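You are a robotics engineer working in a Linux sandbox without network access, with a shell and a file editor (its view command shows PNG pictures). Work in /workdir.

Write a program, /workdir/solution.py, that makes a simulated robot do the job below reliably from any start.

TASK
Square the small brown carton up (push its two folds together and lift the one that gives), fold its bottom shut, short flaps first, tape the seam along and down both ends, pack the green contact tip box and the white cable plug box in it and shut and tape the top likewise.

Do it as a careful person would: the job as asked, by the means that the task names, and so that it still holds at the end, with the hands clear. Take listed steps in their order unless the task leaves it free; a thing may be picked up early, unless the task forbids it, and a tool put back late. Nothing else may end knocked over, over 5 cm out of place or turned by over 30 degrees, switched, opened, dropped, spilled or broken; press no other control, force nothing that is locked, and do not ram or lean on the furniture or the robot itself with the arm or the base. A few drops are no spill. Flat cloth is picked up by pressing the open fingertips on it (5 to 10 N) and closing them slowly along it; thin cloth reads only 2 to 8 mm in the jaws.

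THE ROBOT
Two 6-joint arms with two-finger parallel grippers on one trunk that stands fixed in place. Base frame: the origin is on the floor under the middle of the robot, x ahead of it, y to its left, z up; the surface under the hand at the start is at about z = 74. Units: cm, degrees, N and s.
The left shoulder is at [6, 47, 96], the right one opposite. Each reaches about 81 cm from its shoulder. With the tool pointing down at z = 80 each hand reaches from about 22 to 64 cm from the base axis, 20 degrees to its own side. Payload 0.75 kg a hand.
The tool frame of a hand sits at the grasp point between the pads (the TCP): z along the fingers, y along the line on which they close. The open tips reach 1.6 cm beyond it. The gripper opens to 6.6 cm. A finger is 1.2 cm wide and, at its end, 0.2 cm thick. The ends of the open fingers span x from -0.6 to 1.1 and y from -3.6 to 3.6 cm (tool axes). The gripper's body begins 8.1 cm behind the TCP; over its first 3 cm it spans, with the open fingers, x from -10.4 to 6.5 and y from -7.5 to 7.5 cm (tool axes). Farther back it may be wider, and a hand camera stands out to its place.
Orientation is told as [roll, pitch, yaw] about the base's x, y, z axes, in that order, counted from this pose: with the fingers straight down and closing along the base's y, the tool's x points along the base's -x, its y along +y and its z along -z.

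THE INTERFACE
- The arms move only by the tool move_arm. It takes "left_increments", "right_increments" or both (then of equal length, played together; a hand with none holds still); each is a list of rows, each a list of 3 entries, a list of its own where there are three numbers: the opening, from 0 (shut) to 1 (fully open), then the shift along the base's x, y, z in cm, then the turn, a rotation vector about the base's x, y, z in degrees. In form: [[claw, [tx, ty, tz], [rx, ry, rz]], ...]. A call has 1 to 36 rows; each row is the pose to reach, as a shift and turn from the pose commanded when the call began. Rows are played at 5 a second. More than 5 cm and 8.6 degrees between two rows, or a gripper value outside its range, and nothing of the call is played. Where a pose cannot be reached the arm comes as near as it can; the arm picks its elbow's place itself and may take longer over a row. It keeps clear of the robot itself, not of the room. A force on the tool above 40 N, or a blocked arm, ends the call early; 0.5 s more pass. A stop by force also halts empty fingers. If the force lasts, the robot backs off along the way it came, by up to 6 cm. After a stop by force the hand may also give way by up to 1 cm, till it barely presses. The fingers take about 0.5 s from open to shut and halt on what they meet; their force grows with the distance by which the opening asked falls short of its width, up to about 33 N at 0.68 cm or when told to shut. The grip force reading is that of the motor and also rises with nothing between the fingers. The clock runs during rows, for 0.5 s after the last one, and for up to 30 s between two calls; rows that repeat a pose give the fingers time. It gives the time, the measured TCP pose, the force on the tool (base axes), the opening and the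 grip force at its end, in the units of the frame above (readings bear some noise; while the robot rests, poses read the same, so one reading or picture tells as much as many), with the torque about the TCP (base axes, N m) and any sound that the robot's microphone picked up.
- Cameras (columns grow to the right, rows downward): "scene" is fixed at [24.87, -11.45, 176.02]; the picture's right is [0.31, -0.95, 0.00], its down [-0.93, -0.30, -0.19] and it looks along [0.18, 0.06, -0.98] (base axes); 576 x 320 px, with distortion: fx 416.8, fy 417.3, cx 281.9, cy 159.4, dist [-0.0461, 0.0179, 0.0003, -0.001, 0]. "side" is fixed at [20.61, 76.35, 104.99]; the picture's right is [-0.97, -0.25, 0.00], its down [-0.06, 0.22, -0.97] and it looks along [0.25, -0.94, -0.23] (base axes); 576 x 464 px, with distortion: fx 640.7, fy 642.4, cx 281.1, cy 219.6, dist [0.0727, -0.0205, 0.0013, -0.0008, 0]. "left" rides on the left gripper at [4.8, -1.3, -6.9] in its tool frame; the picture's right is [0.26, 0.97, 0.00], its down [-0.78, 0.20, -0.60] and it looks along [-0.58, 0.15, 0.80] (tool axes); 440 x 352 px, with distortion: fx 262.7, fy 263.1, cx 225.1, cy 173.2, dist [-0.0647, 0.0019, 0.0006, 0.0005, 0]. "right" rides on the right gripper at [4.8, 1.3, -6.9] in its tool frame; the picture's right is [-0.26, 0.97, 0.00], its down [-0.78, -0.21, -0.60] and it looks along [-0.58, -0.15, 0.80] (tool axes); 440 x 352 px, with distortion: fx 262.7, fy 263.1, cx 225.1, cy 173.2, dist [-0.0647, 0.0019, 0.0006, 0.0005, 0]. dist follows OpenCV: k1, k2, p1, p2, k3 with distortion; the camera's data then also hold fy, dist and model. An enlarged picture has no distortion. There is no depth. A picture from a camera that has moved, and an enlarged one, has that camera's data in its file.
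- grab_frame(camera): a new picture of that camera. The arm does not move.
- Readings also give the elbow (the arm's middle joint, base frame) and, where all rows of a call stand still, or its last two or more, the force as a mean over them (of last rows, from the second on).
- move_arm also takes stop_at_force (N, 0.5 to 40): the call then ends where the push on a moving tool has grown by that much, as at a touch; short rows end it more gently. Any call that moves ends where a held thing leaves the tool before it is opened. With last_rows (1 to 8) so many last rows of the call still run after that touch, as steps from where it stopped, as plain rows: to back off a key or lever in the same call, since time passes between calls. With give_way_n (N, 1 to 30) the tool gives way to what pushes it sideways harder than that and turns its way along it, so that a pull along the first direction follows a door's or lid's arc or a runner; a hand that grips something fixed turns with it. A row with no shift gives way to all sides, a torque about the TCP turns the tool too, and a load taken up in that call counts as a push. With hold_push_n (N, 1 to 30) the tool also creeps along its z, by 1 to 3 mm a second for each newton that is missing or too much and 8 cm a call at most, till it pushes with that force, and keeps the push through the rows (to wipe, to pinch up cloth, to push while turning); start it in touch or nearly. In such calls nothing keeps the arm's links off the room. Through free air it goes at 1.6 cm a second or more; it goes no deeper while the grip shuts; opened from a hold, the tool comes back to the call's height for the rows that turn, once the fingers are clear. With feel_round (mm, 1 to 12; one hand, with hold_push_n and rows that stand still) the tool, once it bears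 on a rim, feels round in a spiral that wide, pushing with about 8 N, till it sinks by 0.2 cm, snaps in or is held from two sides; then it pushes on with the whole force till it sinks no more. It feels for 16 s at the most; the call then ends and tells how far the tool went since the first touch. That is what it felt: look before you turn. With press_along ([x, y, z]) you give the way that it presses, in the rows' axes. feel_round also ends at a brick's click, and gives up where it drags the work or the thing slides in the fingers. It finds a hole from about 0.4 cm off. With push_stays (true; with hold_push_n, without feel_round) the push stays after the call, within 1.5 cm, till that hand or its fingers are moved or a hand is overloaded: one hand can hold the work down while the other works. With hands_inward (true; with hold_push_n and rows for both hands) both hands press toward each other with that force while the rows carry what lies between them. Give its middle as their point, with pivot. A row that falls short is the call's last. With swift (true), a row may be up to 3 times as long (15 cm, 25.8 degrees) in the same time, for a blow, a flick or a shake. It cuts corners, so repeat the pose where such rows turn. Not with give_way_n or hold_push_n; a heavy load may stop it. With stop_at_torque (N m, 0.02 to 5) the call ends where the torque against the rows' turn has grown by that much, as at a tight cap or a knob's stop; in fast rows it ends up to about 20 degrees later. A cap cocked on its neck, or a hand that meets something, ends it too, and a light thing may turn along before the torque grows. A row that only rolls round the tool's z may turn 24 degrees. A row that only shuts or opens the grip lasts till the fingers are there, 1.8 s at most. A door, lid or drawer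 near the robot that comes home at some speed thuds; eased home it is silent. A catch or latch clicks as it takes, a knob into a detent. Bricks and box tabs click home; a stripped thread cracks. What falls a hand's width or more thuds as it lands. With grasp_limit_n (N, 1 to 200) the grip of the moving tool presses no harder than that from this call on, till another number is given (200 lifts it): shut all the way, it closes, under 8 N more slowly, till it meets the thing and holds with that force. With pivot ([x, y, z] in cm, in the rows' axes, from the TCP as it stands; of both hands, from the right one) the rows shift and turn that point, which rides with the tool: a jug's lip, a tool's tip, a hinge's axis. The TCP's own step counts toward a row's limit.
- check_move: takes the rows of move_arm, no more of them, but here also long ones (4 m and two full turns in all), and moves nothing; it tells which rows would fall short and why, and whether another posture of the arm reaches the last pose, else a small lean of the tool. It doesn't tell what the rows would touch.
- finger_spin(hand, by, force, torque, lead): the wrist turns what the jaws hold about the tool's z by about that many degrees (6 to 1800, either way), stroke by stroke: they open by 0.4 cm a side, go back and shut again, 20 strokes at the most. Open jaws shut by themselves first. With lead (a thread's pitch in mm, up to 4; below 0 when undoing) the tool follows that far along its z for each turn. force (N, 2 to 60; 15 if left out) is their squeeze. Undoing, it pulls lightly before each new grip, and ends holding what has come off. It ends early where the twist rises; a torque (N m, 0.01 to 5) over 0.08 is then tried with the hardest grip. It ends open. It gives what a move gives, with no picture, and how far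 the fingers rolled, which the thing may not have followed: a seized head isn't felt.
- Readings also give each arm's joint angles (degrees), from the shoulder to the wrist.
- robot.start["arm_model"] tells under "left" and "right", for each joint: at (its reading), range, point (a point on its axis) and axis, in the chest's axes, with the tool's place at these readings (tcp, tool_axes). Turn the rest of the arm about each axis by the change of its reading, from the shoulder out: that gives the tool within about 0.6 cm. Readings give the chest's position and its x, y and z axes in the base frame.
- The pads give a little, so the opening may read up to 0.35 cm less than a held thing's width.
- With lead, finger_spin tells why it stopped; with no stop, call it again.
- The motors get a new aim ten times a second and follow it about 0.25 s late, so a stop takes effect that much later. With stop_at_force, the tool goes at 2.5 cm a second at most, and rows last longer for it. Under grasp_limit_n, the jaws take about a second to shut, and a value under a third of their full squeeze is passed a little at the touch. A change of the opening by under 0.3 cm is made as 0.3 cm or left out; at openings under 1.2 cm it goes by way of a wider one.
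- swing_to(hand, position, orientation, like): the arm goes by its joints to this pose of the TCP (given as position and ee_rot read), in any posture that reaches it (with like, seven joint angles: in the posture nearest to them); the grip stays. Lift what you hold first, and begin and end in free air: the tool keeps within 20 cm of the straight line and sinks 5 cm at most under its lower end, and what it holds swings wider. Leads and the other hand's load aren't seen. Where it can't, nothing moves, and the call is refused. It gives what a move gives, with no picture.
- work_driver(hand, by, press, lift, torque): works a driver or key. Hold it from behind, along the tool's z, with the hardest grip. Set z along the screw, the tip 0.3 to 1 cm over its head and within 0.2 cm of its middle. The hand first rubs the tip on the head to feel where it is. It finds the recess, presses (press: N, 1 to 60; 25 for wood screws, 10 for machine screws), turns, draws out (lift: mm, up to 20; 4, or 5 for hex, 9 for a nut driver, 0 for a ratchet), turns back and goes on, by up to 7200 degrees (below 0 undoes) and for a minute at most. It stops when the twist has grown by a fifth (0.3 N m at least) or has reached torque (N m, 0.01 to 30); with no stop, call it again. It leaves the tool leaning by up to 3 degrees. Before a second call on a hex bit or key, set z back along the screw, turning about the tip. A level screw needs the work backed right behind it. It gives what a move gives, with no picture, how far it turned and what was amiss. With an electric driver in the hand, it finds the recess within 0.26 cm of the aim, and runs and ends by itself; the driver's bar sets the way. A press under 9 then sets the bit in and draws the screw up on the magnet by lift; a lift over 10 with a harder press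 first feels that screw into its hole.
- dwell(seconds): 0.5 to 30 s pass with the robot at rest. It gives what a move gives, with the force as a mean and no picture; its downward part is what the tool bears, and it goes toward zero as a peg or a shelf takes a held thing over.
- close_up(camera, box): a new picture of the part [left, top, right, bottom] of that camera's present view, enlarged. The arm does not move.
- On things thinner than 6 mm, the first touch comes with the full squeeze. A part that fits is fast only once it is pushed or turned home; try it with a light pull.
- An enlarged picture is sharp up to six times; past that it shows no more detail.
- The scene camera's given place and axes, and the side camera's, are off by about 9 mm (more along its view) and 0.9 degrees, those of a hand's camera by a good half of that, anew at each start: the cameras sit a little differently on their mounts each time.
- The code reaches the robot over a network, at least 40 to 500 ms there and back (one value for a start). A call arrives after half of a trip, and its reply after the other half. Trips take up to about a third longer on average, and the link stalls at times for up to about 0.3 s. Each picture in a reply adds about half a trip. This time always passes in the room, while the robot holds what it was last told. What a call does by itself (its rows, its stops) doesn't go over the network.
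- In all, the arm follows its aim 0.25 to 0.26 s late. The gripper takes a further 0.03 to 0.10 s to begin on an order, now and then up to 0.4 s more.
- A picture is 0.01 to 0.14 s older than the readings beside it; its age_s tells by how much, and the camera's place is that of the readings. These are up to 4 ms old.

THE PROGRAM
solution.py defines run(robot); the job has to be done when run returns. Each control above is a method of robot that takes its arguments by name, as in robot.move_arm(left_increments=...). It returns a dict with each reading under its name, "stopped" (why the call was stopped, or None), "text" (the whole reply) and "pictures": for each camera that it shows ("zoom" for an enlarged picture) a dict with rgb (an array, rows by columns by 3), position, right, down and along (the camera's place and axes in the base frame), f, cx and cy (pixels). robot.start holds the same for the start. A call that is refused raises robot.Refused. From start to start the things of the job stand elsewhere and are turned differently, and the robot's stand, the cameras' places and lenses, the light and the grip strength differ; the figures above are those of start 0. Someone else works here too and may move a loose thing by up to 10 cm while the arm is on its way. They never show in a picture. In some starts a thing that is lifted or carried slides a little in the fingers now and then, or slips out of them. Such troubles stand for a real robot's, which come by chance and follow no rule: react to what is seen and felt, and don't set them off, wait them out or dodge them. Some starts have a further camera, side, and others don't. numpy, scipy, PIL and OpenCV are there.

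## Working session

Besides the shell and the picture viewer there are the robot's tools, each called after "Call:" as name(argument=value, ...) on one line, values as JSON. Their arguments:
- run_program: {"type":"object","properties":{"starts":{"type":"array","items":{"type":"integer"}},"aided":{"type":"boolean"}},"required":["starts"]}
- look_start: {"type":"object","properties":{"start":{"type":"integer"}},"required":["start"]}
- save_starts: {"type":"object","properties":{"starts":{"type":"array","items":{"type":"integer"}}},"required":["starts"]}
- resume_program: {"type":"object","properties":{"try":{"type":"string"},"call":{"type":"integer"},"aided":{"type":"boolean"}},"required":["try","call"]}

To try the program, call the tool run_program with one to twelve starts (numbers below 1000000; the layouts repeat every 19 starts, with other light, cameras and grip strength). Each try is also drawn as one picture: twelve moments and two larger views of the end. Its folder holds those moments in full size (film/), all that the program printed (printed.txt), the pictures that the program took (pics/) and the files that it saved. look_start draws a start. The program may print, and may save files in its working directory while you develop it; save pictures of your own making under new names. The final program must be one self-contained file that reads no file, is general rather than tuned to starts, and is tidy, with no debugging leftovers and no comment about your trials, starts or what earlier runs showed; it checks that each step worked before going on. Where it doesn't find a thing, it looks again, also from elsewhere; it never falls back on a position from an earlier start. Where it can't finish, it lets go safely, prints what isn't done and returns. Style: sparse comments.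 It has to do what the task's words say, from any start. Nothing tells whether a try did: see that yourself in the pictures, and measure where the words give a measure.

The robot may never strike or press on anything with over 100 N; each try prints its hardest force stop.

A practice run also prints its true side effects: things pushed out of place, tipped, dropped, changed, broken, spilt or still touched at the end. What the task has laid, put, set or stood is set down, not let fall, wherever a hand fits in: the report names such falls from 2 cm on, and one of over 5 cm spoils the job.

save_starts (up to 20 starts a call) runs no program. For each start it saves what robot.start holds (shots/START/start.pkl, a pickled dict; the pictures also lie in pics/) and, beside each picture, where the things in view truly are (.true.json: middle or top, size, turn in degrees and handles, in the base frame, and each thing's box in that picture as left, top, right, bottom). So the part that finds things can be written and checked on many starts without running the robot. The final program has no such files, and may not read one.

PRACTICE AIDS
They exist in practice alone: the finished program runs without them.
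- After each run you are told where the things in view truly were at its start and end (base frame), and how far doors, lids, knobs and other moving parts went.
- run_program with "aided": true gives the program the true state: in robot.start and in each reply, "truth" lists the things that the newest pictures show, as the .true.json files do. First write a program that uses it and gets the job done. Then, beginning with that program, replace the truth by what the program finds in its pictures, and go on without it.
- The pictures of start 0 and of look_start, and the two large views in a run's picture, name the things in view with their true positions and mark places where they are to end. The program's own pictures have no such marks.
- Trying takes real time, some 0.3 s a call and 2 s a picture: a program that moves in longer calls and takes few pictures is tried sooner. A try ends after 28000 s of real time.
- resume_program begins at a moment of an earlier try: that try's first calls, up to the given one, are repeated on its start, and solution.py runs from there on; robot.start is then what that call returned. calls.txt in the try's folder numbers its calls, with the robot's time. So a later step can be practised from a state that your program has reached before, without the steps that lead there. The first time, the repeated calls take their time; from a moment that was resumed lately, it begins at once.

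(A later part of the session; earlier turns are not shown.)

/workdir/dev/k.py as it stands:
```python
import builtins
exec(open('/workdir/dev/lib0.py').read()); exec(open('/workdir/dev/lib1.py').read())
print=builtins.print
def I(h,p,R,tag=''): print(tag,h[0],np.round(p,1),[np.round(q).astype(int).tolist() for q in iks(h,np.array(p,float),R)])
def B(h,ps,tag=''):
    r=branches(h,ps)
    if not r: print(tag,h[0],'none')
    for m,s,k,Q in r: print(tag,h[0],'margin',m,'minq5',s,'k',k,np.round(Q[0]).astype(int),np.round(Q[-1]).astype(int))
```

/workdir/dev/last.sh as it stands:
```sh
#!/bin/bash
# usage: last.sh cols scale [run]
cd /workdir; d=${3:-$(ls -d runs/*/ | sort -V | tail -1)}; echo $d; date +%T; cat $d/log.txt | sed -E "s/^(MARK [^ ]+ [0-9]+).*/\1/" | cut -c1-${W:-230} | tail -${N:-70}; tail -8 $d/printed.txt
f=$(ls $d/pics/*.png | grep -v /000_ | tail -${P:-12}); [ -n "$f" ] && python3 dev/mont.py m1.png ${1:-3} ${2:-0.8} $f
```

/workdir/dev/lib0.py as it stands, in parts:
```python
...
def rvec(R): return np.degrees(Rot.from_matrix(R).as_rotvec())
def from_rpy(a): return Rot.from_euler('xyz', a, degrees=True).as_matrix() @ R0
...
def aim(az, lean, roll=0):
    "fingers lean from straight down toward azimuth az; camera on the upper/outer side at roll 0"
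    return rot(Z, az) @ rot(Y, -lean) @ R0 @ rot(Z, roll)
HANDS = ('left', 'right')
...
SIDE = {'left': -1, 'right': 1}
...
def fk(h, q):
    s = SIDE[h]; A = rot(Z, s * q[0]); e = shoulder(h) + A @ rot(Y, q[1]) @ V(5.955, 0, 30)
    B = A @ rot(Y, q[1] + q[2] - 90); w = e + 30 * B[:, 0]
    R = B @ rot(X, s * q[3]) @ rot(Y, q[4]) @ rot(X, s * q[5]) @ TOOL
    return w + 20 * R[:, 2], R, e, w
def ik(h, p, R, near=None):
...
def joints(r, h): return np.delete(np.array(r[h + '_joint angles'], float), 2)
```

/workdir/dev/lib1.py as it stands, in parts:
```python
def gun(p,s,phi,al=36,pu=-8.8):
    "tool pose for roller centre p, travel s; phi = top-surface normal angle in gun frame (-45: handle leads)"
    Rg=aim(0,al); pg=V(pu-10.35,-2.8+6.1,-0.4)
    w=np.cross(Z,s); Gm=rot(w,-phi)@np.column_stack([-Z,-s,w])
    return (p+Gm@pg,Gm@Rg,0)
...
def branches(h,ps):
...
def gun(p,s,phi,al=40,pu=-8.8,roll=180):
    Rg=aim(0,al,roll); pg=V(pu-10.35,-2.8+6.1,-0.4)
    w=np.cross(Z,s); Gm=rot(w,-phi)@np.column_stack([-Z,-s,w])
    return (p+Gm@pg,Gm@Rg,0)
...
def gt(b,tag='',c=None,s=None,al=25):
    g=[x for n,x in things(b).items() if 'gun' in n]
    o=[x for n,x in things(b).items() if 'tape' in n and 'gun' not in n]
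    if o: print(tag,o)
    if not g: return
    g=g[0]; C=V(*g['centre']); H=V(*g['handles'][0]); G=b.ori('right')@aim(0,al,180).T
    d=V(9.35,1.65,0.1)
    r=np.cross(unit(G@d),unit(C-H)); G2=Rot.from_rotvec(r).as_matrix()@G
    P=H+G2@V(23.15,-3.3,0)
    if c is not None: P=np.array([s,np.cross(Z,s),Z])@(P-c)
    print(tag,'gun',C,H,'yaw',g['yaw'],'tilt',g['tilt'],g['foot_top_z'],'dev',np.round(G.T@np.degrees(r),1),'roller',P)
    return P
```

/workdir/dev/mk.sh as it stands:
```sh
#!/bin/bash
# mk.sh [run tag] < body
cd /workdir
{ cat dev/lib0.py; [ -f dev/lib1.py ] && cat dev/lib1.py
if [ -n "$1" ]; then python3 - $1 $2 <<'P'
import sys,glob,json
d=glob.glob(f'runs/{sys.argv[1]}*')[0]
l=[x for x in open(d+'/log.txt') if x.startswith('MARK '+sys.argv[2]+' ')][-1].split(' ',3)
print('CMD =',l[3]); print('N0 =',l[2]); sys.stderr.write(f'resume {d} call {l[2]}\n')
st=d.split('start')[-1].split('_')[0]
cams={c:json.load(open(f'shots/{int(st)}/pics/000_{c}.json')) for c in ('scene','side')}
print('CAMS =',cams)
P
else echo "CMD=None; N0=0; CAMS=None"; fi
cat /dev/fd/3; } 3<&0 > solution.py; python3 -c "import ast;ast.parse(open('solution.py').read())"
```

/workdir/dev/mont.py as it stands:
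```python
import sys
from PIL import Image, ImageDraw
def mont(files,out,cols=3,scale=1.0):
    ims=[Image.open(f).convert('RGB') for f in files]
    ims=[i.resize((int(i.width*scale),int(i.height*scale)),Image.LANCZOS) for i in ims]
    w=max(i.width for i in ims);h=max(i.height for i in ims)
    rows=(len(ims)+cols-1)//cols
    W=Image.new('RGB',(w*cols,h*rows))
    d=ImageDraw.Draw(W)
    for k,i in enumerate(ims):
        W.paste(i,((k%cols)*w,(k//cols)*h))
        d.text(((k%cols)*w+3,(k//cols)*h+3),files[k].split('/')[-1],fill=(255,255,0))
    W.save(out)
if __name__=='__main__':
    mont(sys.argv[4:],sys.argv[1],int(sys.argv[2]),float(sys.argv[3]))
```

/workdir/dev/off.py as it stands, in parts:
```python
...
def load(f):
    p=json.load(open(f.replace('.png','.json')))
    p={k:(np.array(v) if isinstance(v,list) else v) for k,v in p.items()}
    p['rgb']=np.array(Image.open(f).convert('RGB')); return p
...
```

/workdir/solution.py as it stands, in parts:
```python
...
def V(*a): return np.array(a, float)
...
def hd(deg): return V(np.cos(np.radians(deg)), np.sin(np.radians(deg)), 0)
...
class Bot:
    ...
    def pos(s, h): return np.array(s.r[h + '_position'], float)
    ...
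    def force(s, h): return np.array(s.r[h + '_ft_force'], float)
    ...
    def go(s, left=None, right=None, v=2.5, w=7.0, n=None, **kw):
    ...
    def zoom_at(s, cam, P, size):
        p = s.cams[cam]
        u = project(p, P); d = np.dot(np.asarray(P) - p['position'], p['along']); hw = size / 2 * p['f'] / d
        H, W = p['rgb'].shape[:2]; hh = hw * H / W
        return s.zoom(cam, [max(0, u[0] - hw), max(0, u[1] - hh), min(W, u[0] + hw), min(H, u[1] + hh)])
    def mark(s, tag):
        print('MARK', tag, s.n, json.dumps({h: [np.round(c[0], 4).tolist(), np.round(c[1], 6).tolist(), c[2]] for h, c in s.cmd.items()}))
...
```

View /workdir/m1.png

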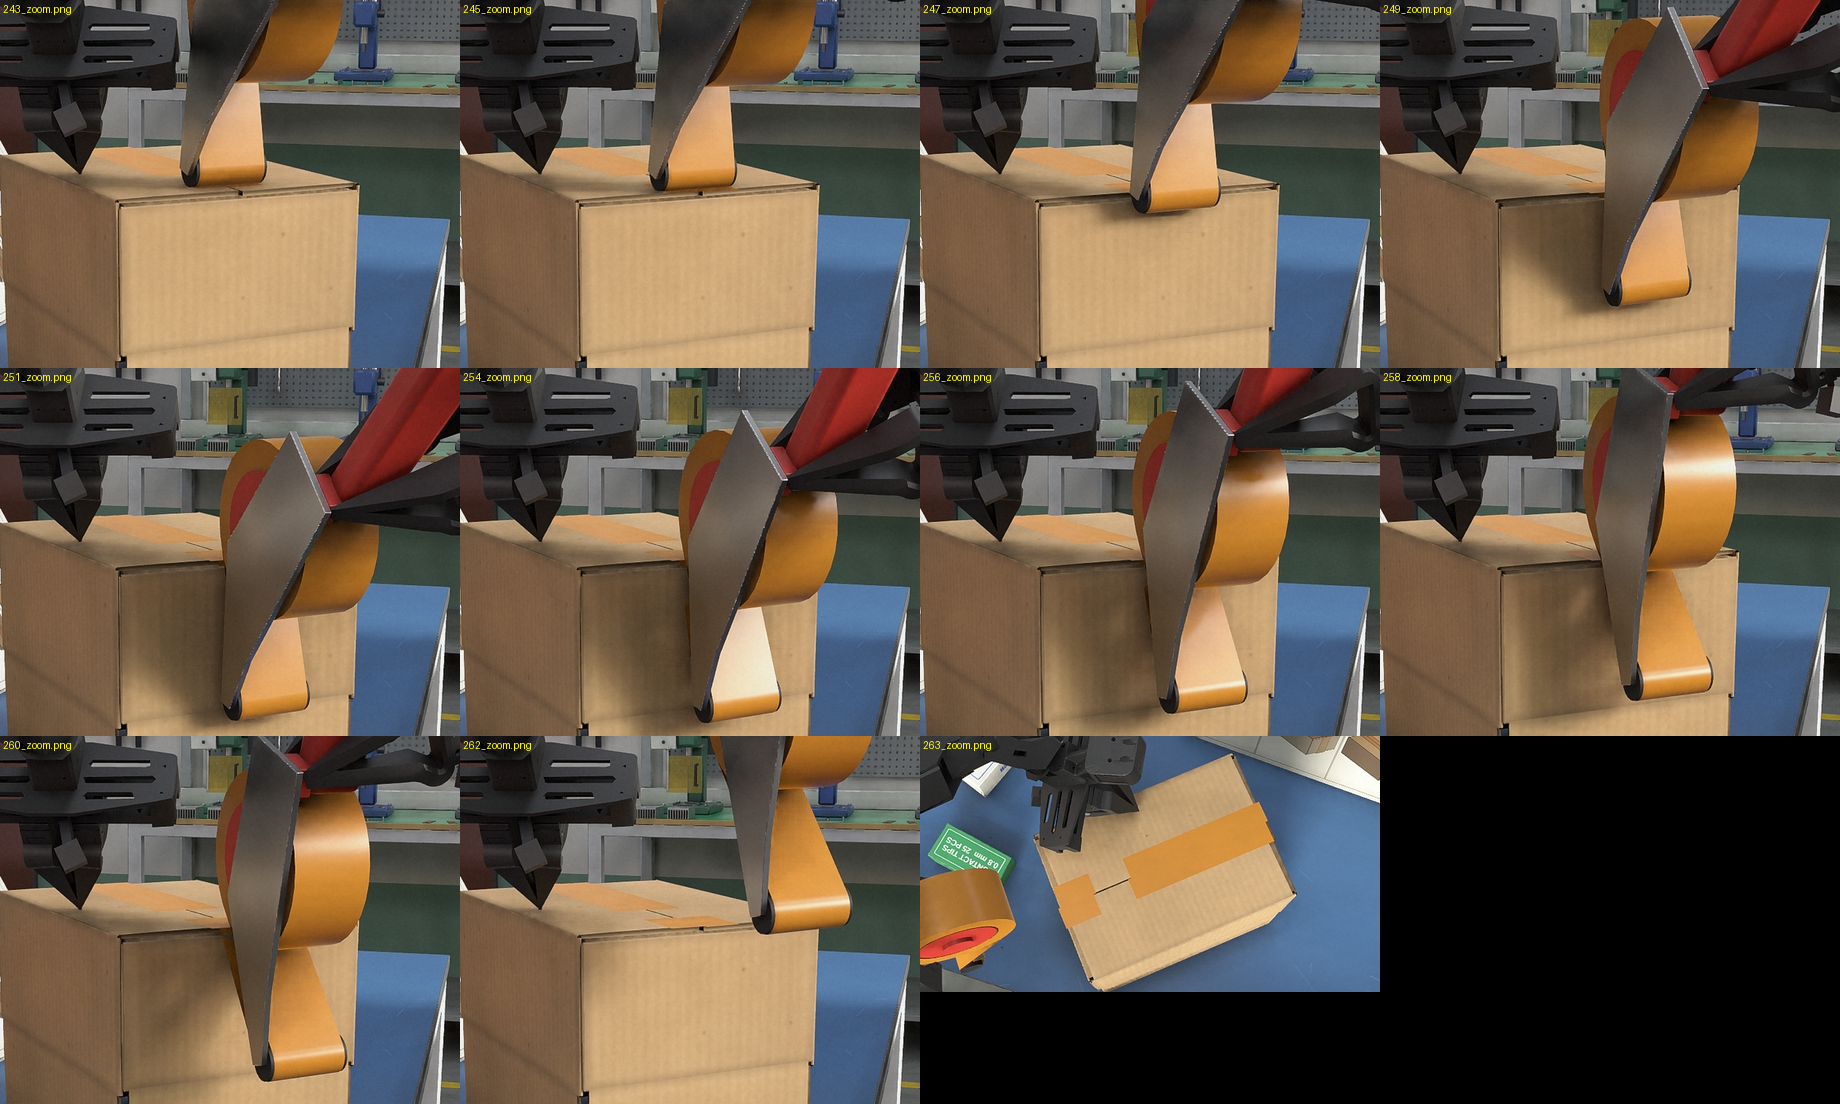

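```bash
cd /workdir
dev/mk.sh 030 anchor <<'E'
def run(robot):
    b=Bot(robot)
    c=V(43.6,-6.1,92.9); s=hd(130); w=np.cross(Z,s); y=-49; l=-w; F=np.column_stack([s,w,Z])
    d=V(0,0.3,0)
    def G(a,z,ph=-50): return gun(c+F@(V(a,0,z)+d),s,ph)
    def look(tag,pic=True):
        b.zoom_at('side',c+s*10,30); import io; P=gt(b,str(tag)+' F'+str(F.T@b.force('right'))+' e'+str(F.T@(b.pos('right')-b.cmd['right'][0])),c,s); return P
    for a,z,ph in ((-2,1,-25),(4,0.5,-45),(10,0.5,-50),(13,1,-52)):
        b.go(right=G(a,z,ph),v=0.7,w=3); look(a)
    b.mark('edge')
    for a,z in ((13.8,2.5),(13.8,2),(12.5,1.5),(11.5,1),(11,0),(11,-1),(11,-2)):
        b.go(right=G(a,z,-52),v=0.4); look((a,z))
    b.mark('down')
    for a,z in ((14,-2),(16,-2),(18,-2),(20,-2),(22,-2),(24,-2)):
        b.go(right=G(a,z,-45),v=0.5); look((a,z))
    b.zoom_at('scene',c,50)
E
sed -i "s/print(tag,'gun',C,H,'yaw',g\['yaw'\],'tilt',g\['tilt'\],g\['foot_top_z'\],/print(tag,/" dev/lib1.py solution.py
```

```text
resume runs/030_start0 call 186
```

Call:
resume_program(try="030_start0", call=186, aided=true)

```text
start 0: the program ran to its end; ended at 280 s after 35 calls; force stops 0; side effects: sp carton back bottom is still touched; sp gun is still touched; sp gun does not stay where it was left; picture: runs/032_start0/film.png
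truly, at the start (base frame, cm): small brown carton middle [46.1, -7.1, 74.2], turned -90.0 degrees; green contact tip box middle [40.8, 17.8, 75.7], turned 77.0 degrees; small brown carton inside top [41.7, -7.1, 82.8], turned -90.0 degrees; white cable plug box middle [56.5, 21.0, 76.2], turned -20.0 degrees; small brown carton left bottom flap middle [37.1, -3.7, 74.9], turned to 0.0 degrees (shut 90.0, open 0.0); small brown carton left wall middle [46.1, -3.6, 74.9], turned to 2.0 degrees (shut 90.0, open 0.0); small brown carton front bottom flap middle [36.8, -7.2, 74.2], turned to 0.0 degrees (shut 90.0, open 0.0); small brown carton back bottom flap middle [36.9, -24.2, 75.2], turned to 0.0 degrees (shut 90.0, open 0.0); small brown carton left top flap middle [55.1, -3.5, 74.9], turned to 0.0 degrees (shut 90.0, open 0.0); folded orange t-shirt middle [51.0, 46.6, 76.9], turned -89.0 degrees; folded orange t-shirt middle [51.6, 45.8, 74.9], turned -91.0 degrees; small brown carton back wall middle [46.3, -24.1, 75.2], turned to 178.0 degrees (shut 90.0, open 0.0); small brown carton front top flap middle [55.5, -7.1, 74.2], turned to 0.0 degrees (shut 90.0, open 0.0)
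truly, at the end (base frame, cm): small brown carton middle [37.1, -11.8, 87.6], turned -50.0 degrees; green contact tip box middle [40.7, 18.8, 75.7], turned 79.0 degrees; small brown carton inside top [43.7, -6.2, 92.1], turned -50.0 degrees; white cable plug box middle [56.5, 21.0, 76.2], turned -20.0 degrees; small brown carton back bottom flap middle [47.3, -3.6, 92.7], turned to 90.3 degrees (shut 90.0, open 0.0); red tape gun middle [25.9, 14.2, 101.6], turned -61.0 degrees; small brown carton back wall middle [50.6, -0.8, 87.6], turned to 91.2 degrees (shut 90.0, open 0.0); small brown carton left bottom flap middle [38.7, -0.4, 92.3], turned to 90.0 degrees (shut 90.0, open 0.0); small brown carton right bottom flap middle [49.0, -12.3, 92.3], turned to 90.0 degrees (shut 90.0, open 0.0); small brown carton front bottom flap middle [40.4, -9.0, 92.7], turned to 90.2 degrees (shut 90.0, open 0.0); small brown carton left wall middle [36.0, 3.0, 87.6], turned to 88.8 degrees (shut 90.0, open 0.0); small brown carton back top flap middle [50.5, -0.9, 78.3], turned to 1.1 degrees (shut 90.0, open 0.0); small brown carton right wall middle [51.7, -15.6, 87.6], turned to 88.8 degrees (shut 90.0, open 0.0); small brown carton left top flap middle [36.0, 3.0, 78.6], turned to -0.0 degrees (shut 90.0, open 0.0); small brown carton front top flap middle [37.1, -11.8, 78.3], turned to 0.4 degrees (shut 90.0, open 0.0); carton leaflet middle [75.2, -23.2, 87.3], turned -93.0 degrees
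truly, parts that move: small brown carton left bottom flap turns from 90 (shut) to 0 (open) degrees: 0 at the start, 0 to 90 on the way, 90 at the end; small brown carton left wall turns from 90 (shut) to 0 (open) degrees: 2 at the start, 2 to 88.9 on the way, 88.8 at the end; small brown carton front bottom flap turns from 90 (shut) to 0 (open) degrees: 0 at the start, 0 to 90.3 on the way, 90.2 at the end; small brown carton back bottom flap turns from 90 (shut) to 0 (open) degrees: 0 at the start, 0 to 90.3 on the way, 90.3 at the end; small brown carton left top flap turns from 90 (shut) to 0 (open) degrees: 0 at the start, 0 to 0 on the way, -0 at the end; small brown carton back wall turns from 90 (shut) to 0 (open) degrees: 178 at the start, 91.1 to 178 on the way, 91.2 at the end; small brown carton front top flap turns from 90 (shut) to 0 (open) degrees: 0 at the start, 0 to 1.4 on the way, 0.4 at the end; small brown carton right bottom flap turns from 90 (shut) to 0 (open) degrees: 90 at the start, 90 to 90 on the way, 90 at the end
```

```bash
cd /workdir; W=300 P=15 dev/last.sh 5 0.6
```

```text
runs/032_start0/
23:50:25
  >> ['heard: rip']
-2 F[-3.29  5.11  6.1 ] e[-0.38  0.11  0.38] dev [-0.5  2.7 -1.5] roller [-3.76 -0.56  1.55]
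  >> ['heard: rip, rip']
4 F[-9.34  6.92  4.  ] e[-1.35 -0.29  0.08] dev [-0.2  1.1  1.4] roller [ 0.76 -0.24  1.49]
10 F[-6.71  6.16  0.7 ] e[-0.27 -0.12 -0.52] dev [ 0.8 -4.6  3.7] roller [7.2  1.36 1.54]
13 F[-8.16  7.24  0.1 ] e[-0.31 -0.11 -0.91] dev [ 0.8 -4.8  3.5] roller [10.48  1.44  1.45]
MARK edge 194
  >> ['heard: snap']
(13.8, 2.5) F[-8.49  7.78 -5.2 ] e[ 0.1  -0.03 -1.63] dev [ 0.5 -3.  -2. ] roller [13.3   1.12  0.54]
(13.8, 2) F[-0.01  0.92 -1.2 ] e[ 0.17 -0.06 -1.39] dev [ 0.6 -3.3 -1.4] roller [13.37  1.28  0.29]
(12.5, 1.5) F[12.66 -8.4  -4.1 ] e[ 1.34  0.15 -4.38] dev [ 0.6 -3.1 -2.9] roller [13.48  1.75 -3.32]
(11.5, 1) F[14.3  -8.47 -4.  ] e[ 1.65  0.27 -4.47] dev [ 0.7 -3.6 -5.2] roller [13.47  2.01 -4.41]
(11, 0) F[14.34 -8.9  -3.9 ] e[ 1.68  0.37 -4.35] dev [ 0.9 -4.6 -6.9] roller [13.48  2.39 -5.65]
(11, -1) F[14.91 -8.21 -2.7 ] e[ 1.62  0.41 -3.87] dev [ 0.9 -5.  -6.8] roller [13.4   2.42 -6.15]
(11, -2) F[12.59 -6.   -2.6 ] e[ 1.56  0.44 -3.16] dev [ 1.  -5.3 -6.7] roller [13.4   2.38 -6.45]
MARK down 208
(14, -2) F[-1.38  1.94 -6.3 ] e[ 0.04 -0.03 -3.96] dev [ 1.  -5.1 -7. ] roller [14.42  2.4  -6.55]
(16, -2) F[-9.04  8.37 -6.1 ] e[-0.11 -0.09 -1.9 ] dev [ 1.1 -5.6 -7. ] roller [16.82  2.01 -4.92]
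(18, -2) F[-10.56   8.73  -5.8 ] e[-0.01 -0.05 -1.96] dev [ 1.  -5.2 -6.8] roller [18.84  1.87 -4.98]
(20, -2) F[-10.3    9.04  -6.6 ] e[ 0.12 -0.04 -1.92] dev [ 1.1 -5.6 -6.6] roller [20.94  1.99 -4.91]
  IK? right (1, 'reach')
  >> ['right hand out of reach, approached as far as the arm can: row 3 (row 3: the arm is stretched; short by 0.5 cm and 0.0 degrees)']
(22, -2) F[-4.8   3.77 -3.3 ] e[-0.88 -0.07 -2.01] dev [ 1.  -5.2 -7.4] roller [22.25  1.85 -5.17]
  IK? right (0, 'reach')
  >> ['right hand out of reach, approached as far as the arm can: row 1 (row 1: the arm is stretched; short by 0.3 cm and 0.0 degrees)']
(24, -2) F[-2.41  1.63 -3.9 ] e[-2.74  0.06 -1.99] dev [ 1.1 -5.6 -7.1] roller [22.44  2.   -5.1 ]
```

View /workdir/m1.png

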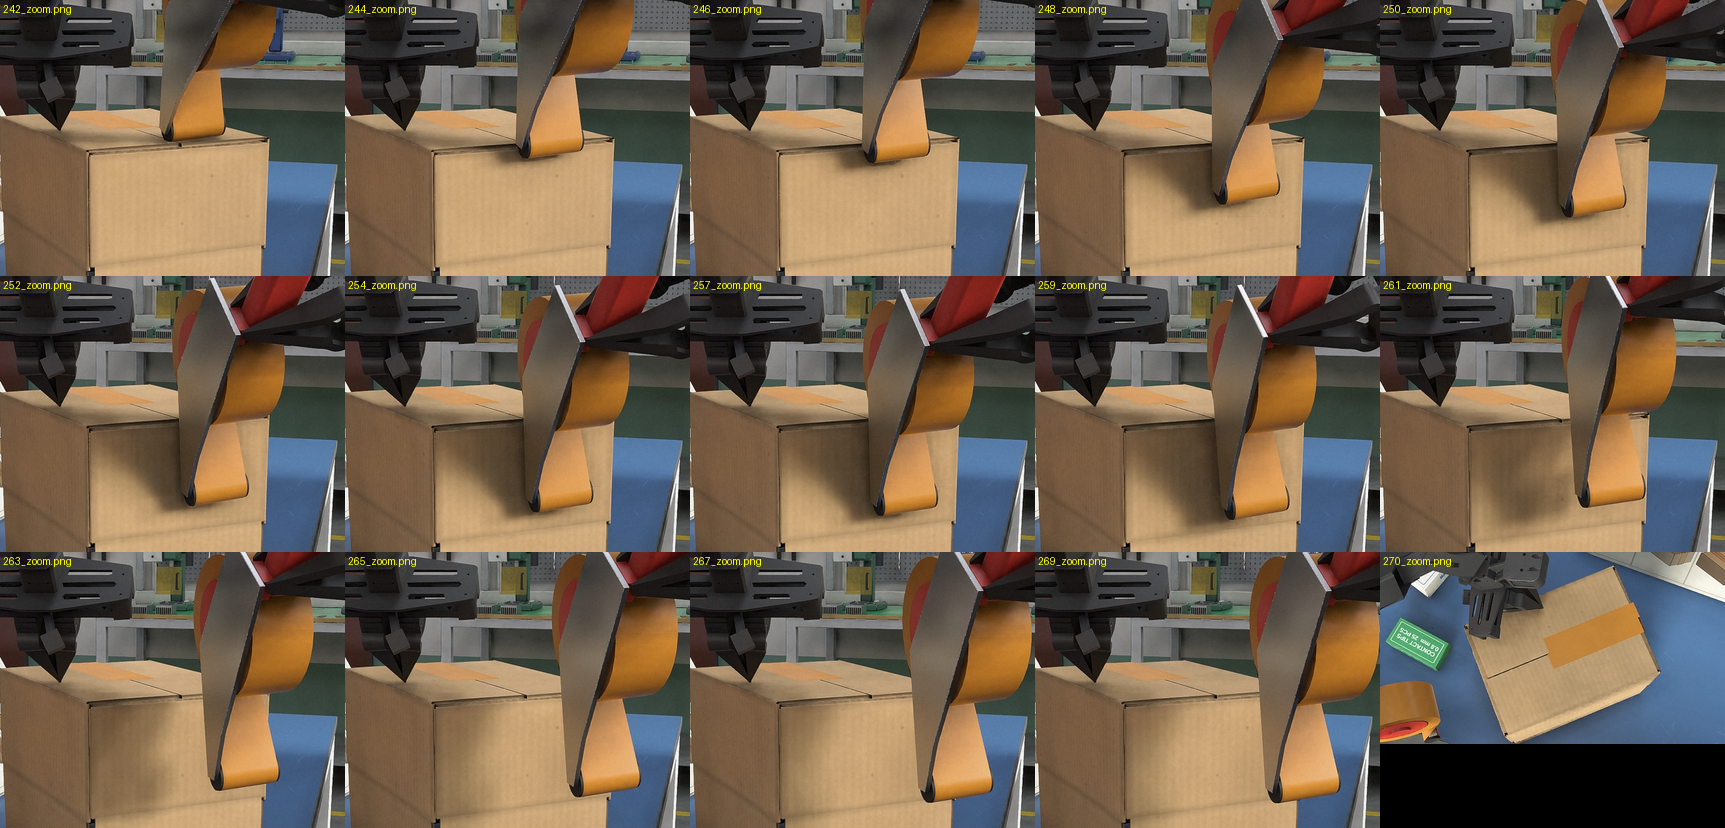

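```bash
cd /workdir
dev/mk.sh <<'E'
def run(robot):
    b=Bot(robot); rng=np.random.default_rng(1); D=[]
    b.go(left=(V(36,22,106),aim(-40,35),1),right=(V(36,-22,106),aim(40,35),1))
    for i in range(70):
        T={}
        for h in HANDS:
            s=-SIDE[h]; q=joints(b.r,h)
            for _ in range(200):
                sc=1 if i%3==0 else 0.25
                p=b.cmd[h][0]+rng.uniform(-1,1,3)*V(14,14,10)*sc; R=Rot.from_rotvec(np.radians(rng.uniform(-30,30,3)*sc)).as_matrix()@b.cmd[h][1]
                if not (30<p[0]<52 and 12<s*p[1]<50 and 92<p[2]<114 and R[2,2]<-0.45): continue
                r=[x for x in branches(h,[b.cmd[h][:2],(p,R)]) if np.abs(x[3][0]-q).max()<30]
                if r and r[0][0]>10 and r[0][1]>20: break
            else: p,R=b.cmd[h][:2]
            T[h]=(p,R,1)
        c0={h:list(b.cmd[h]) for h in HANDS}
        b.go(**T,v=1.5,w=4)
        D.append(dict(c0=c0,cmd={h:list(b.cmd[h]) for h in HANDS},r={k:v for k,v in b.r.items() if k not in('pictures','truth')}))
    pickle.dump(D,open('arm.pkl','wb'))
E
```

```text
(no output)
```

Call:
run_program(starts=[0,5], aided=true)

```text
start 0: the program ran to its end; ended at 122 s after 71 calls; force stops 0; side effects: none; picture: runs/033_start0/film.png
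truly, at the start (base frame, cm): small brown carton middle [46.1, -7.1, 74.2], turned -90.0 degrees; green contact tip box middle [40.8, 17.8, 75.7], turned 77.0 degrees; small brown carton inside top [41.7, -7.1, 82.8], turned -90.0 degrees; white cable plug box middle [56.5, 21.0, 76.2], turned -20.0 degrees; small brown carton left bottom flap middle [37.1, -3.7, 74.9], turned to 0.0 degrees (shut 90.0, open 0.0); small brown carton left wall middle [46.1, -3.6, 74.9], turned to 2.0 degrees (shut 90.0, open 0.0); small brown carton front bottom flap middle [36.8, -7.2, 74.2], turned to 0.0 degrees (shut 90.0, open 0.0); small brown carton back bottom flap middle [36.9, -24.2, 75.2], turned to 0.0 degrees (shut 90.0, open 0.0); small brown carton left top flap middle [55.1, -3.5, 74.9], turned to 0.0 degrees (shut 90.0, open 0.0); folded orange t-shirt middle [51.0, 46.6, 76.9], turned -89.0 degrees; folded orange t-shirt middle [51.6, 45.8, 74.9], turned -91.0 degrees; small brown carton back wall middle [46.3, -24.1, 75.2], turned to 178.0 degrees (shut 90.0, open 0.0); small brown carton front top flap middle [55.5, -7.1, 74.2], turned to 0.0 degrees (shut 90.0, open 0.0)
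truly, at the end (base frame, cm): small brown carton middle [46.1, -7.1, 74.2], turned -90.0 degrees; green contact tip box middle [40.8, 17.8, 75.7], turned 77.0 degrees; small brown carton inside top [41.7, -7.1, 82.8], turned -90.0 degrees; white cable plug box middle [56.5, 21.0, 76.2], turned -20.0 degrees; small brown carton back wall middle [46.3, -24.1, 75.2], turned to 178.0 degrees (shut 90.0, open 0.0); small brown carton left wall middle [46.1, -3.6, 74.9], turned to 2.0 degrees (shut 90.0, open 0.0); folded orange t-shirt middle [51.0, 46.6, 76.9], turned -89.0 degrees; small brown carton back top flap middle [55.6, -24.0, 75.2], turned to 0.0 degrees (shut 90.0, open 0.0); small brown carton front top flap middle [55.5, -7.1, 74.2], turned to 0.0 degrees (shut 90.0, open 0.0); small brown carton back bottom flap middle [36.9, -24.2, 75.2], turned to 0.0 degrees (shut 90.0, open 0.0); small brown carton left top flap middle [55.1, -3.5, 74.9], turned to 0.0 degrees (shut 90.0, open 0.0); small brown carton front bottom flap middle [36.8, -7.2, 74.2], turned to 0.0 degrees (shut 90.0, open 0.0); folded orange t-shirt middle [51.6, 45.8, 74.9], turned -91.0 degrees; small brown carton left bottom flap middle [37.1, -3.7, 74.9], turned to 0.0 degrees (shut 90.0, open 0.0); carton leaflet middle [75.2, -23.2, 87.3], turned -93.0 degrees
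truly, parts that move: small brown carton left bottom flap turns from 90 (shut) to 0 (open) degrees: 0 at the start, 0 to 0 on the way, 0 at the end; small brown carton left wall turns from 90 (shut) to 0 (open) degrees: 2 at the start, 2 to 2 on the way, 2 at the end; small brown carton front bottom flap turns from 90 (shut) to 0 (open) degrees: 0 at the start, 0 to 0 on the way, 0 at the end; small brown carton back bottom flap turns from 90 (shut) to 0 (open) degrees: 0 at the start, 0 to 0 on the way, 0 at the end; small brown carton left top flap turns from 90 (shut) to 0 (open) degrees: 0 at the start, 0 to 0 on the way, 0 at the end; small brown carton back wall turns from 90 (shut) to 0 (open) degrees: 178 at the start, 178 to 178 on the way, 178 at the end; small brown carton front top flap turns from 90 (shut) to 0 (open) degrees: 0 at the start, 0 to 0 on the way, 0 at the end; small brown carton back top flap turns from 90 (shut) to 0 (open) degrees: 0 at the start, 0 to 0 on the way, 0 at the end

start 5: the program ran to its end; ended at 123 s after 71 calls; force stops 0; side effects: none; picture: runs/033_start5/film.png
truly, at the start (base frame, cm): green contact tip box middle [41.3, 15.6, 75.7], turned 108.0 degrees; small brown carton inside top [46.5, -16.0, 82.8], turned -90.0 degrees; white cable plug box middle [55.7, 9.4, 76.2], turned -78.0 degrees; small brown carton left bottom flap middle [42.0, -12.5, 74.9], turned to 0.0 degrees (shut 90.0, open 0.0); small brown carton front bottom flap middle [41.6, -16.0, 74.2], turned to 0.0 degrees (shut 90.0, open 0.0); small brown carton back bottom flap middle [41.6, -33.0, 75.2], turned to 0.0 degrees (shut 90.0, open 0.0); small brown carton left wall middle [51.0, -12.5, 74.9], turned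 to 2.0 degrees (shut 90.0, open 0.0); small brown carton right bottom flap middle [42.0, -36.5, 74.5], turned to -0.0 degrees (shut 90.0, open 0.0); small brown carton back wall middle [51.0, -33.0, 75.2], turned to 178.0 degrees (shut 90.0, open 0.0); small brown carton left top flap middle [60.0, -12.5, 74.9], turned to 0.0 degrees (shut 90.0, open 0.0); small brown carton right wall middle [51.0, -36.5, 74.5], turned to 2.0 degrees (shut 90.0, open 0.0); small brown carton front top flap middle [60.4, -16.0, 74.2], turned to 0.0 degrees (shut 90.0, open 0.0)
truly, at the end (base frame, cm): green contact tip box middle [41.3, 15.6, 75.7], turned 108.0 degrees; small brown carton inside top [46.5, -16.0, 82.8], turned -90.0 degrees; white cable plug box middle [55.7, 9.4, 76.2], turned -78.0 degrees; small brown carton left wall middle [51.0, -12.5, 74.9], turned to 2.0 degrees (shut 90.0, open 0.0); small brown carton left bottom flap middle [42.0, -12.5, 74.9], turned to 0.0 degrees (shut 90.0, open 0.0); small brown carton front bottom flap middle [41.6, -16.0, 74.2], turned to 0.0 degrees (shut 90.0, open 0.0); small brown carton left top flap middle [60.0, -12.5, 74.9], turned to 0.0 degrees (shut 90.0, open 0.0); small brown carton front top flap middle [60.4, -16.0, 74.2], turned to 0.0 degrees (shut 90.0, open 0.0); folded orange t-shirt middle [56.0, 46.6, 76.9], turned -89.0 degrees; small brown carton back wall middle [51.0, -33.0, 75.2], turned to 178.0 degrees (shut 90.0, open 0.0); folded orange t-shirt middle [56.6, 45.8, 74.9], turned -91.0 degrees; small brown carton back bottom flap middle [41.6, -33.0, 75.2], turned to 0.0 degrees (shut 90.0, open 0.0); small brown carton back top flap middle [60.4, -33.0, 75.2], turned to 0.0 degrees (shut 90.0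, open 0.0); small brown carton right wall middle [51.0, -36.5, 74.5], turned to 2.0 degrees (shut 90.0, open 0.0); small brown carton right bottom flap middle [42.0, -36.5, 74.5], turned to -0.0 degrees (shut 90.0, open 0.0); small brown carton right top flap middle [60.0, -36.5, 74.5], turned to -0.0 degrees (shut 90.0, open 0.0)
truly, parts that move: small brown carton left bottom flap turns from 90 (shut) to 0 (open) degrees: 0 at the start, 0 to 0 on the way, 0 at the end; small brown carton front bottom flap turns from 90 (shut) to 0 (open) degrees: 0 at the start, 0 to 0 on the way, 0 at the end; small brown carton back bottom flap turns from 90 (shut) to 0 (open) degrees: 0 at the start, 0 to 0 on the way, 0 at the end; small brown carton left wall turns from 90 (shut) to 0 (open) degrees: 2 at the start, 2 to 2 on the way, 2 at the end; small brown carton right bottom flap turns from 90 (shut) to 0 (open) degrees: -0 at the start, -0 to -0 on the way, -0 at the end; small brown carton back wall turns from 90 (shut) to 0 (open) degrees: 178 at the start, 178 to 178 on the way, 178 at the end; small brown carton left top flap turns from 90 (shut) to 0 (open) degrees: 0 at the start, 0 to 0 on the way, 0 at the end; small brown carton right wall turns from 90 (shut) to 0 (open) degrees: 2 at the start, 2 to 2 on the way, 2 at the end
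```

```bash
cd /workdir; cat >> dev/lib1.py <<'E'
def jac(h,q):
    p,R=fk(h,q)[:2]; J=np.zeros((6,6))
    for i in range(6):
        d=np.zeros(6); d[i]=0.01; p2,R2=fk(h,q+d)[:2]
        J[:3,i]=(p2-p)/100/np.radians(0.01); J[3:,i]=rvec(R2@R.T)/0.01
    return J
E
cat > /tmp/a.py <<'E'
exec(open('/workdir/dev/k.py').read())
for st in (0,5):
  D=pickle.load(open(f'/workdir/runs/033_start{st}/arm.pkl','rb'))
  if st==0: print(D[3]['r']['text'])
  for h in HANDS:
    E=[];T=[];DQ=[];Q=[];FE=[]
    qp=None
    for d in D:
        r=d['r']; q=joints(r,h); qc=ik(h,*d['cmd'][h][:2],q); qm=ik(h,V(*r[h+'_position']),from_rpy(r[h+'_ee_rot']),q)
        FE.append(qm-q)
        tau=-jac(h,q).T@np.r_[r[h+'_ft_force'],r[h+'_moment']]
        E.append(qc-qm);T.append(tau);DQ.append(q-qp if qp is not None else 0*q);Q.append(q); qp=q
    E,T,DQ,Q=map(np.array,(E,T,DQ,Q))
    print(st,h,'fk err',np.mean(FE,0),np.std(FE,0))
    for j in range(6):
        A=np.c_[E[:,j],np.ones(len(E))]; k,res=np.linalg.lstsq(A,T[:,j],rcond=None)[:2]
        up=DQ[:,j]>1; dn=DQ[:,j]<-1
        print(' j',j+1,'K Nm/deg %.3f off %.2f res %.3f'%(k[0],k[1],np.sqrt(res[0]/len(E))),'| err up %.2f+-%.2f dn %.2f+-%.2f'%(E[up,j].mean(),E[up,j].std(),E[dn,j].mean(),E[dn,j].std()),'| tau up %.2f+-%.2f dn %.2f+-%.2f'%(T[up,j].mean(),T[up,j].std(),T[dn,j].mean(),T[dn,j].std()))
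E
python3 /tmp/a.py
```

```text
clock: 9.7
left_position: [40.81, 31.59, 105.14]
left_ee_rot: [36.5, -29.3, -42.0]
left_ft_force: [-2.9, 4.2, -2.7]
left_moment: [-0.11, -0.02, -0.12]
left_grip_width: 6.61
left_finger_force: 0.0
left_joint angles: [42.1, -12.6, 0.0, 117.0, -45.7, 56.4, 29.6]
left_elbow: [5.41, 47.5, 126.58]
right_position: [33.68, -19.81, 112.17]
right_ee_rot: [-19.3, -25.8, 80.8]
right_ft_force: [3.7, 3.8, 3.4]
right_moment: [-0.16, 0.07, 0.01]
right_grip_width: 6.61
right_finger_force: 0.0
right_joint angles: [45.4, -14.2, 0.0, 99.2, -2.0, 63.3, -30.6]
right_elbow: [4.9, -48.1, 126.51]
left joints allow a turn about the tool's z of: [200.0, -140.0]
right joints allow a turn about the tool's z of: [200.0, -140.0]
chest position: [0.0, 0.0, 96.01]
chest axes: [[1.0, 0.0, 0.0], [0.0, 1.0, 0.0], [0.0, 0.0, 1.0]]
0 left fk err [-0.   -0.01 -0.03  0.03  0.01  0.02] [0.04 0.04 0.05 0.06 0.05 0.06]
 j 1 K Nm/deg 0.009 off 0.00 res 0.516 | err up 0.77+-0.23 dn 0.31+-0.29 | tau up 0.12+-0.57 dn -0.06+-0.47
 j 2 K Nm/deg -0.068 off -0.22 res 0.432 | err up 0.28+-0.72 dn -1.39+-0.86 | tau up -0.30+-0.48 dn -0.08+-0.36
 j 3 K Nm/deg 1.290 off -1.36 res 1.384 | err up 1.65+-0.58 dn 0.65+-0.64 | tau up 1.73+-0.39 dn -1.82+-0.51
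 j 4 K Nm/deg -0.023 off -0.07 res 0.237 | err up -0.90+-0.55 dn -1.67+-1.16 | tau up -0.05+-0.19 dn -0.01+-0.24
 j 5 K Nm/deg -0.340 off -0.38 res 1.047 | err up -1.00+-0.83 dn -1.60+-0.76 | tau up -0.50+-1.02 dn 0.60+-0.88
 j 6 K Nm/deg -0.002 off 0.00 res 0.023 | err up 1.73+-1.28 dn 0.89+-0.82 | tau up 0.00+-0.02 dn -0.01+-0.02
0 right fk err [ 0.01 -0.04 -0.   -0.03  0.01  0.07] [0.04 0.04 0.05 0.07 0.05 0.07]
 j 1 K Nm/deg 0.001 off -0.07 res 0.500 | err up 0.35+-0.38 dn 0.12+-0.35 | tau up 0.05+-0.55 dn -0.16+-0.46
 j 2 K Nm/deg 0.094 off -0.13 res 0.518 | err up 0.89+-0.55 dn -0.90+-0.72 | tau up -0.06+-0.57 dn -0.19+-0.46
 j 3 K Nm/deg 1.433 off 0.08 res 1.217 | err up 0.55+-0.61 dn -0.61+-0.51 | tau up 1.54+-0.53 dn -1.73+-0.43
 j 4 K Nm/deg -0.028 off 0.03 res 0.240 | err up -0.23+-0.95 dn -0.59+-0.96 | tau up 0.01+-0.21 dn 0.07+-0.25
 j 5 K Nm/deg -0.258 off 0.14 res 1.011 | err up 0.15+-0.68 dn -0.62+-0.69 | tau up -0.14+-1.10 dn 0.41+-0.83
 j 6 K Nm/deg 0.003 off 0.01 res 0.023 | err up 0.65+-1.08 dn 0.04+-0.94 | tau up 0.01+-0.02 dn 0.01+-0.02
5 left fk err [ 0.   -0.02 -0.03  0.03  0.02  0.03] [0.04 0.05 0.06 0.06 0.06 0.06]
 j 1 K Nm/deg 0.077 off -0.09 res 0.489 | err up 0.75+-0.19 dn 0.41+-0.36 | tau up -0.03+-0.59 dn -0.12+-0.44
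 j 2 K Nm/deg 0.005 off -0.16 res 0.414 | err up 0.40+-0.85 dn -1.66+-1.00 | tau up -0.18+-0.36 dn -0.20+-0.42
 j 3 K Nm/deg 0.923 off -1.23 res 1.471 | err up 1.88+-0.82 dn 1.04+-0.81 | tau up 1.68+-0.46 dn -1.63+-0.59
 j 4 K Nm/deg -0.012 off -0.06 res 0.209 | err up -0.94+-0.63 dn -1.98+-1.44 | tau up -0.04+-0.18 dn -0.02+-0.22
 j 5 K Nm/deg -0.253 off -0.33 res 1.089 | err up -1.51+-0.98 dn -2.04+-0.88 | tau up -0.44+-1.07 dn 0.73+-0.81
 j 6 K Nm/deg -0.002 off 0.00 res 0.029 | err up 2.17+-1.77 dn 0.94+-1.00 | tau up 0.01+-0.03 dn -0.01+-0.02
5 right fk err [ 0.01 -0.03 -0.01 -0.03  0.02  0.06] [0.04 0.04 0.05 0.07 0.06 0.08]
 j 1 K Nm/deg 0.041 off -0.02 res 0.524 | err up 0.32+-0.42 dn -0.01+-0.47 | tau up 0.18+-0.54 dn -0.16+-0.45
 j 2 K Nm/deg -0.023 off -0.12 res 0.515 | err up 0.76+-0.43 dn -0.87+-0.73 | tau up -0.20+-0.60 dn -0.07+-0.42
 j 3 K Nm/deg 1.809 off 0.11 res 1.135 | err up 0.54+-0.54 dn -0.70+-0.45 | tau up 1.64+-0.59 dn -1.86+-0.51
 j 4 K Nm/deg -0.026 off 0.01 res 0.259 | err up -0.09+-1.02 dn -0.39+-1.05 | tau up 0.00+-0.24 dn 0.05+-0.28
 j 5 K Nm/deg -0.243 off 0.14 res 1.051 | err up 0.25+-0.63 dn -0.59+-0.60 | tau up -0.09+-1.15 dn 0.47+-0.83
 j 6 K Nm/deg 0.001 off 0.00 res 0.022 | err up 0.53+-1.15 dn -0.16+-1.03 | tau up 0.00+-0.03 dn 0.00+-0.02
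```

```bash
cd /workdir; cat runs/033_start0/log.txt | head; cat > /tmp/a.py <<'E'
exec(open('/workdir/dev/k.py').read())
from scipy.optimize import least_squares
for st in (0,5):
  D=pickle.load(open(f'/workdir/runs/033_start{st}/arm.pkl','rb'))
  for h in HANDS:
    Q=np.array([joints(d['r'],h) for d in D]); 
    Qm=np.array([ik(h,V(*d['r'][h+'_position']),from_rpy(d['r'][h+'_ee_rot']),q) for d,q in zip(D,Q)])
    Fm=np.array([np.r_[d['r'][h+'_ft_force'],d['r'][h+'_moment']] for d in D])
    # direction of the last bit of motion
    S=[]
    for d,q in zip(D,Q):
        (p0,R0_,_),(p1,R1,_)=d['c0'][h],d['cmd'][h]
        qa=ik(h,p0,R0_,q); qb=ik(h,p1,R1,q); dv=Rot.from_matrix(R1@R0_.T).as_rotvec()
        qc=ik(h,p1-(p1-p0)*0.3,Rot.from_rotvec(-dv*0.3).as_matrix()@R1,q)
        S.append(np.where((np.abs(qb-qa)>3)&(np.sign(qb-qc)==np.sign(qb-qa))&(np.abs(qb-qc)>0.7),np.sign(qb-qa),0))
    S=np.array(S)
    def errs(x):
        return np.array([ik(h,d['cmd'][h][0]+x[:3],d['cmd'][h][1]@Rot.from_rotvec(np.radians(x[3:6])).as_matrix(),q) for d,q in zip(D,Q)])-Qm
    def res(x): return ((errs(x)-S*x[6:12])*np.abs(S)).ravel()
    r=least_squares(res,np.zeros(12)); E=errs(r.x)
    print(st,h,'off',r.x[:6],'fric deg',r.x[6:],'rms',np.sqrt((r.fun.reshape(-1,6)**2).sum(0)/np.abs(S).sum(0)))
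    for name,n in (('first3',3),('all6',6)):
        A=np.concatenate([np.linalg.pinv(jac(h,q)[:3,:n].T)*e[:n] for q,e in zip(Q,E)]); k,rs=np.linalg.lstsq(A,-Fm[:,:3].ravel(),rcond=None)[:2]
        print('   ',name,k,np.sqrt(rs/len(A)),np.std(Fm[:,:3]))
    T=np.array([-jac(h,q)[:3,:3].T@f[:3] for q,f in zip(Q,Fm)])
    for j in range(3): print('   j',j+1,'tau up %.2f+-%.2f dn %.2f+-%.2f'%(T[S[:,j]>0,j].mean(),T[S[:,j]>0,j].std(),T[S[:,j]<0,j].mean(),T[S[:,j]<0,j].std()), np.corrcoef(T[:,j],E[:,j])[0,1].round(2))
E
python3 /tmp/a.py
```

```text
0 left off [ 0.05 -0.06  0.46  1.12 -0.47  0.2 ] fric deg [0.26 0.88 0.64 0.27 0.38 0.25] rms [0.17 0.57 0.35 0.33 0.25 0.37]
    first3 [0.06 0.47 1.56] [2.1] 3.7386679573396315
    all6 [-1.33e-01  4.19e-01  2.96e+00 -9.21e-01 -8.71e-01 -2.47e+11] [1.94] 3.7386679573396315
   j 1 tau up 0.14+-0.56 dn -0.03+-0.36 0.04
   j 2 tau up -0.45+-0.50 dn 0.03+-0.35 -0.4
   j 3 tau up 1.83+-0.34 dn -1.91+-0.57 0.92
0 right off [ 0.05  0.02  0.55 -0.79 -0.46  0.02] fric deg [0.16 1.03 0.57 0.28 0.36 0.24] rms [0.15 0.56 0.51 0.35 0.29 0.35]
    first3 [0.05 0.7  1.17] [2.14] 3.400686905401823
    all6 [-3.49e-01  7.77e-01  2.25e+00 -1.44e+00 -2.84e-01 -8.51e+09] [2.22] 3.400686905401823
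   j 1 tau up 0.10+-0.59 dn -0.11+-0.46 0.03
   j 2 tau up -0.18+-0.62 dn -0.15+-0.49 0.12
   j 3 tau up 1.68+-0.49 dn -1.90+-0.41 0.91
5 left off [ 0.02 -0.09  0.6   1.39 -0.4   0.23] fric deg [0.2  1.05 0.6  0.37 0.36 0.3 ] rms [0.2  0.6  0.4  0.32 0.27 0.42]
    first3 [0.07 0.5  1.5 ] [2.17] 3.8054853594333635
    all6 [-4.12e-01  5.17e-01  2.97e+00 -1.01e+00 -8.10e-01 -1.92e+11] [2.07] 3.8054853594333635
   j 1 tau up 0.00+-0.59 dn -0.09+-0.34 0.03
   j 2 tau up -0.33+-0.38 dn -0.07+-0.44 -0.2
   j 3 tau up 1.85+-0.36 dn -1.69+-0.65 0.89
5 right off [ 0.09  0.05  0.49 -0.73 -0.61 -0.  ] fric deg [0.23 0.97 0.66 0.29 0.36 0.33] rms [0.17 0.56 0.5  0.39 0.3  0.34]
    first3 [0.32 0.66 1.28] [2.16] 3.491497934000427
    all6 [-6.48e-02  6.65e-01  2.46e+00 -1.55e+00 -4.05e-01 -1.68e+11] [2.17] 3.491497934000427
   j 1 tau up 0.19+-0.55 dn -0.11+-0.36 0.17
   j 2 tau up -0.32+-0.64 dn -0.03+-0.46 -0.1
   j 3 tau up 1.81+-0.44 dn -2.06+-0.46 0.94cat: runs/033_start0/log.txt: No such file or directory
```

```bash
cd /workdir; python3 - <<'E'
s=open('/tmp/a.py').read()
i=s.index("    for name,n in")
s=s[:i]+'''
    def Jw(q):
        w=fk(h,q)[3]; J=np.zeros((3,3))
        for i in range(3):
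            d=np.zeros(6); d[i]=.01; J[:,i]=(fk(h,q+d)[3]-w)/100/np.radians(.01)
        return J
    T=np.array([-Jw(q).T@f[:3] for q,f in zip(Q,Fm)])
    for j in range(3): print('   j',j+1,'tau up %.2f+-%.2f dn %.2f+-%.2f'%(T[S[:,j]>0,j].mean(),T[S[:,j]>0,j].std(),T[S[:,j]<0,j].mean(),T[S[:,j]<0,j].std()), np.corrcoef(T[:,j],E[:,j])[0,1].round(2))
    for nm,SS in (('err',E),('sign',np.sign(np.diff(Qm,axis=0,prepend=Qm[:1])))):
      for lam in (0,.01,.03,.1):
        A=[]
        for q,e in zip(Q,SS):
            J=jac(h,q); A.append((np.linalg.solve(J@J.T+lam**2*np.eye(6),J))*e)
        A=np.array(A); k,rs=np.linalg.lstsq(A[:,:3].reshape(-1,6),-Fm[:,:3].ravel(),rcond=None)[:2]
        print('   ',nm,lam,k,np.sqrt(rs/len(A)/3))
'''
open('/tmp/a.py','w').write(s)
E
python3 /tmp/a.py | head -26
```

```text
0 left off [ 0.05 -0.06  0.46  1.12 -0.47  0.2 ] fric deg [0.26 0.88 0.64 0.27 0.38 0.25] rms [0.17 0.57 0.35 0.33 0.25 0.37]
   j 1 tau up 0.13+-0.20 dn -0.11+-0.26 0.24
   j 2 tau up 0.55+-0.29 dn -1.03+-0.25 0.9
   j 3 tau up 0.71+-0.14 dn -0.91+-0.19 0.91
    err 0 [ 0.15  0.92  0.93 -0.06  0.2   0.06] [1.33]
    err 0.01 [ 0.15  0.92  0.94 -0.06  0.2   0.06] [1.33]
    err 0.03 [ 0.14  0.95  0.99 -0.07  0.24  0.07] [1.32]
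    err 0.1 [ 0.06  1.16  1.57 -0.09  0.5   0.17] [1.4]
    sign 0 [ 0.09  0.7   0.78 -0.06  0.1   0.05] [1.2]
    sign 0.01 [ 0.09  0.7   0.79 -0.06  0.1   0.05] [1.2]
    sign 0.03 [ 0.08  0.72  0.83 -0.06  0.12  0.05] [1.2]
    sign 0.1 [ 0.09  0.9   1.24 -0.05  0.21  0.04] [1.36]
0 right off [ 0.05  0.02  0.55 -0.79 -0.46  0.02] fric deg [0.16 1.03 0.57 0.28 0.36 0.24] rms [0.15 0.56 0.51 0.35 0.29 0.35]
   j 1 tau up 0.07+-0.13 dn -0.13+-0.15 0.41
   j 2 tau up 0.70+-0.26 dn -1.16+-0.31 0.95
   j 3 tau up 0.74+-0.16 dn -0.88+-0.15 0.89
    err 0 [0.03 1.06 0.83 0.08 0.35 0.24] [1.32]
    err 0.01 [0.03 1.06 0.84 0.08 0.36 0.25] [1.32]
    err 0.03 [0.03 1.08 0.87 0.08 0.38 0.26] [1.33]
    err 0.1 [0.02 1.29 1.24 0.1  0.59 0.35] [1.41]
    sign 0 [ 0.08  0.81  0.79 -0.03  0.07  0.02] [1.24]
    sign 0.01 [ 0.08  0.81  0.8  -0.03  0.07  0.02] [1.24]
    sign 0.03 [ 0.08  0.83  0.83 -0.03  0.07  0.02] [1.24]
    sign 0.1 [ 0.09  0.99  1.13 -0.01  0.1   0.02] [1.29]
5 left off [ 0.02 -0.09  0.6   1.39 -0.4   0.23] fric deg [0.2  1.05 0.6  0.37 0.36 0.3 ] rms [0.2  0.6  0.4  0.32 0.27 0.42]
   j 1 tau up 0.05+-0.27 dn -0.15+-0.17 0.22
```

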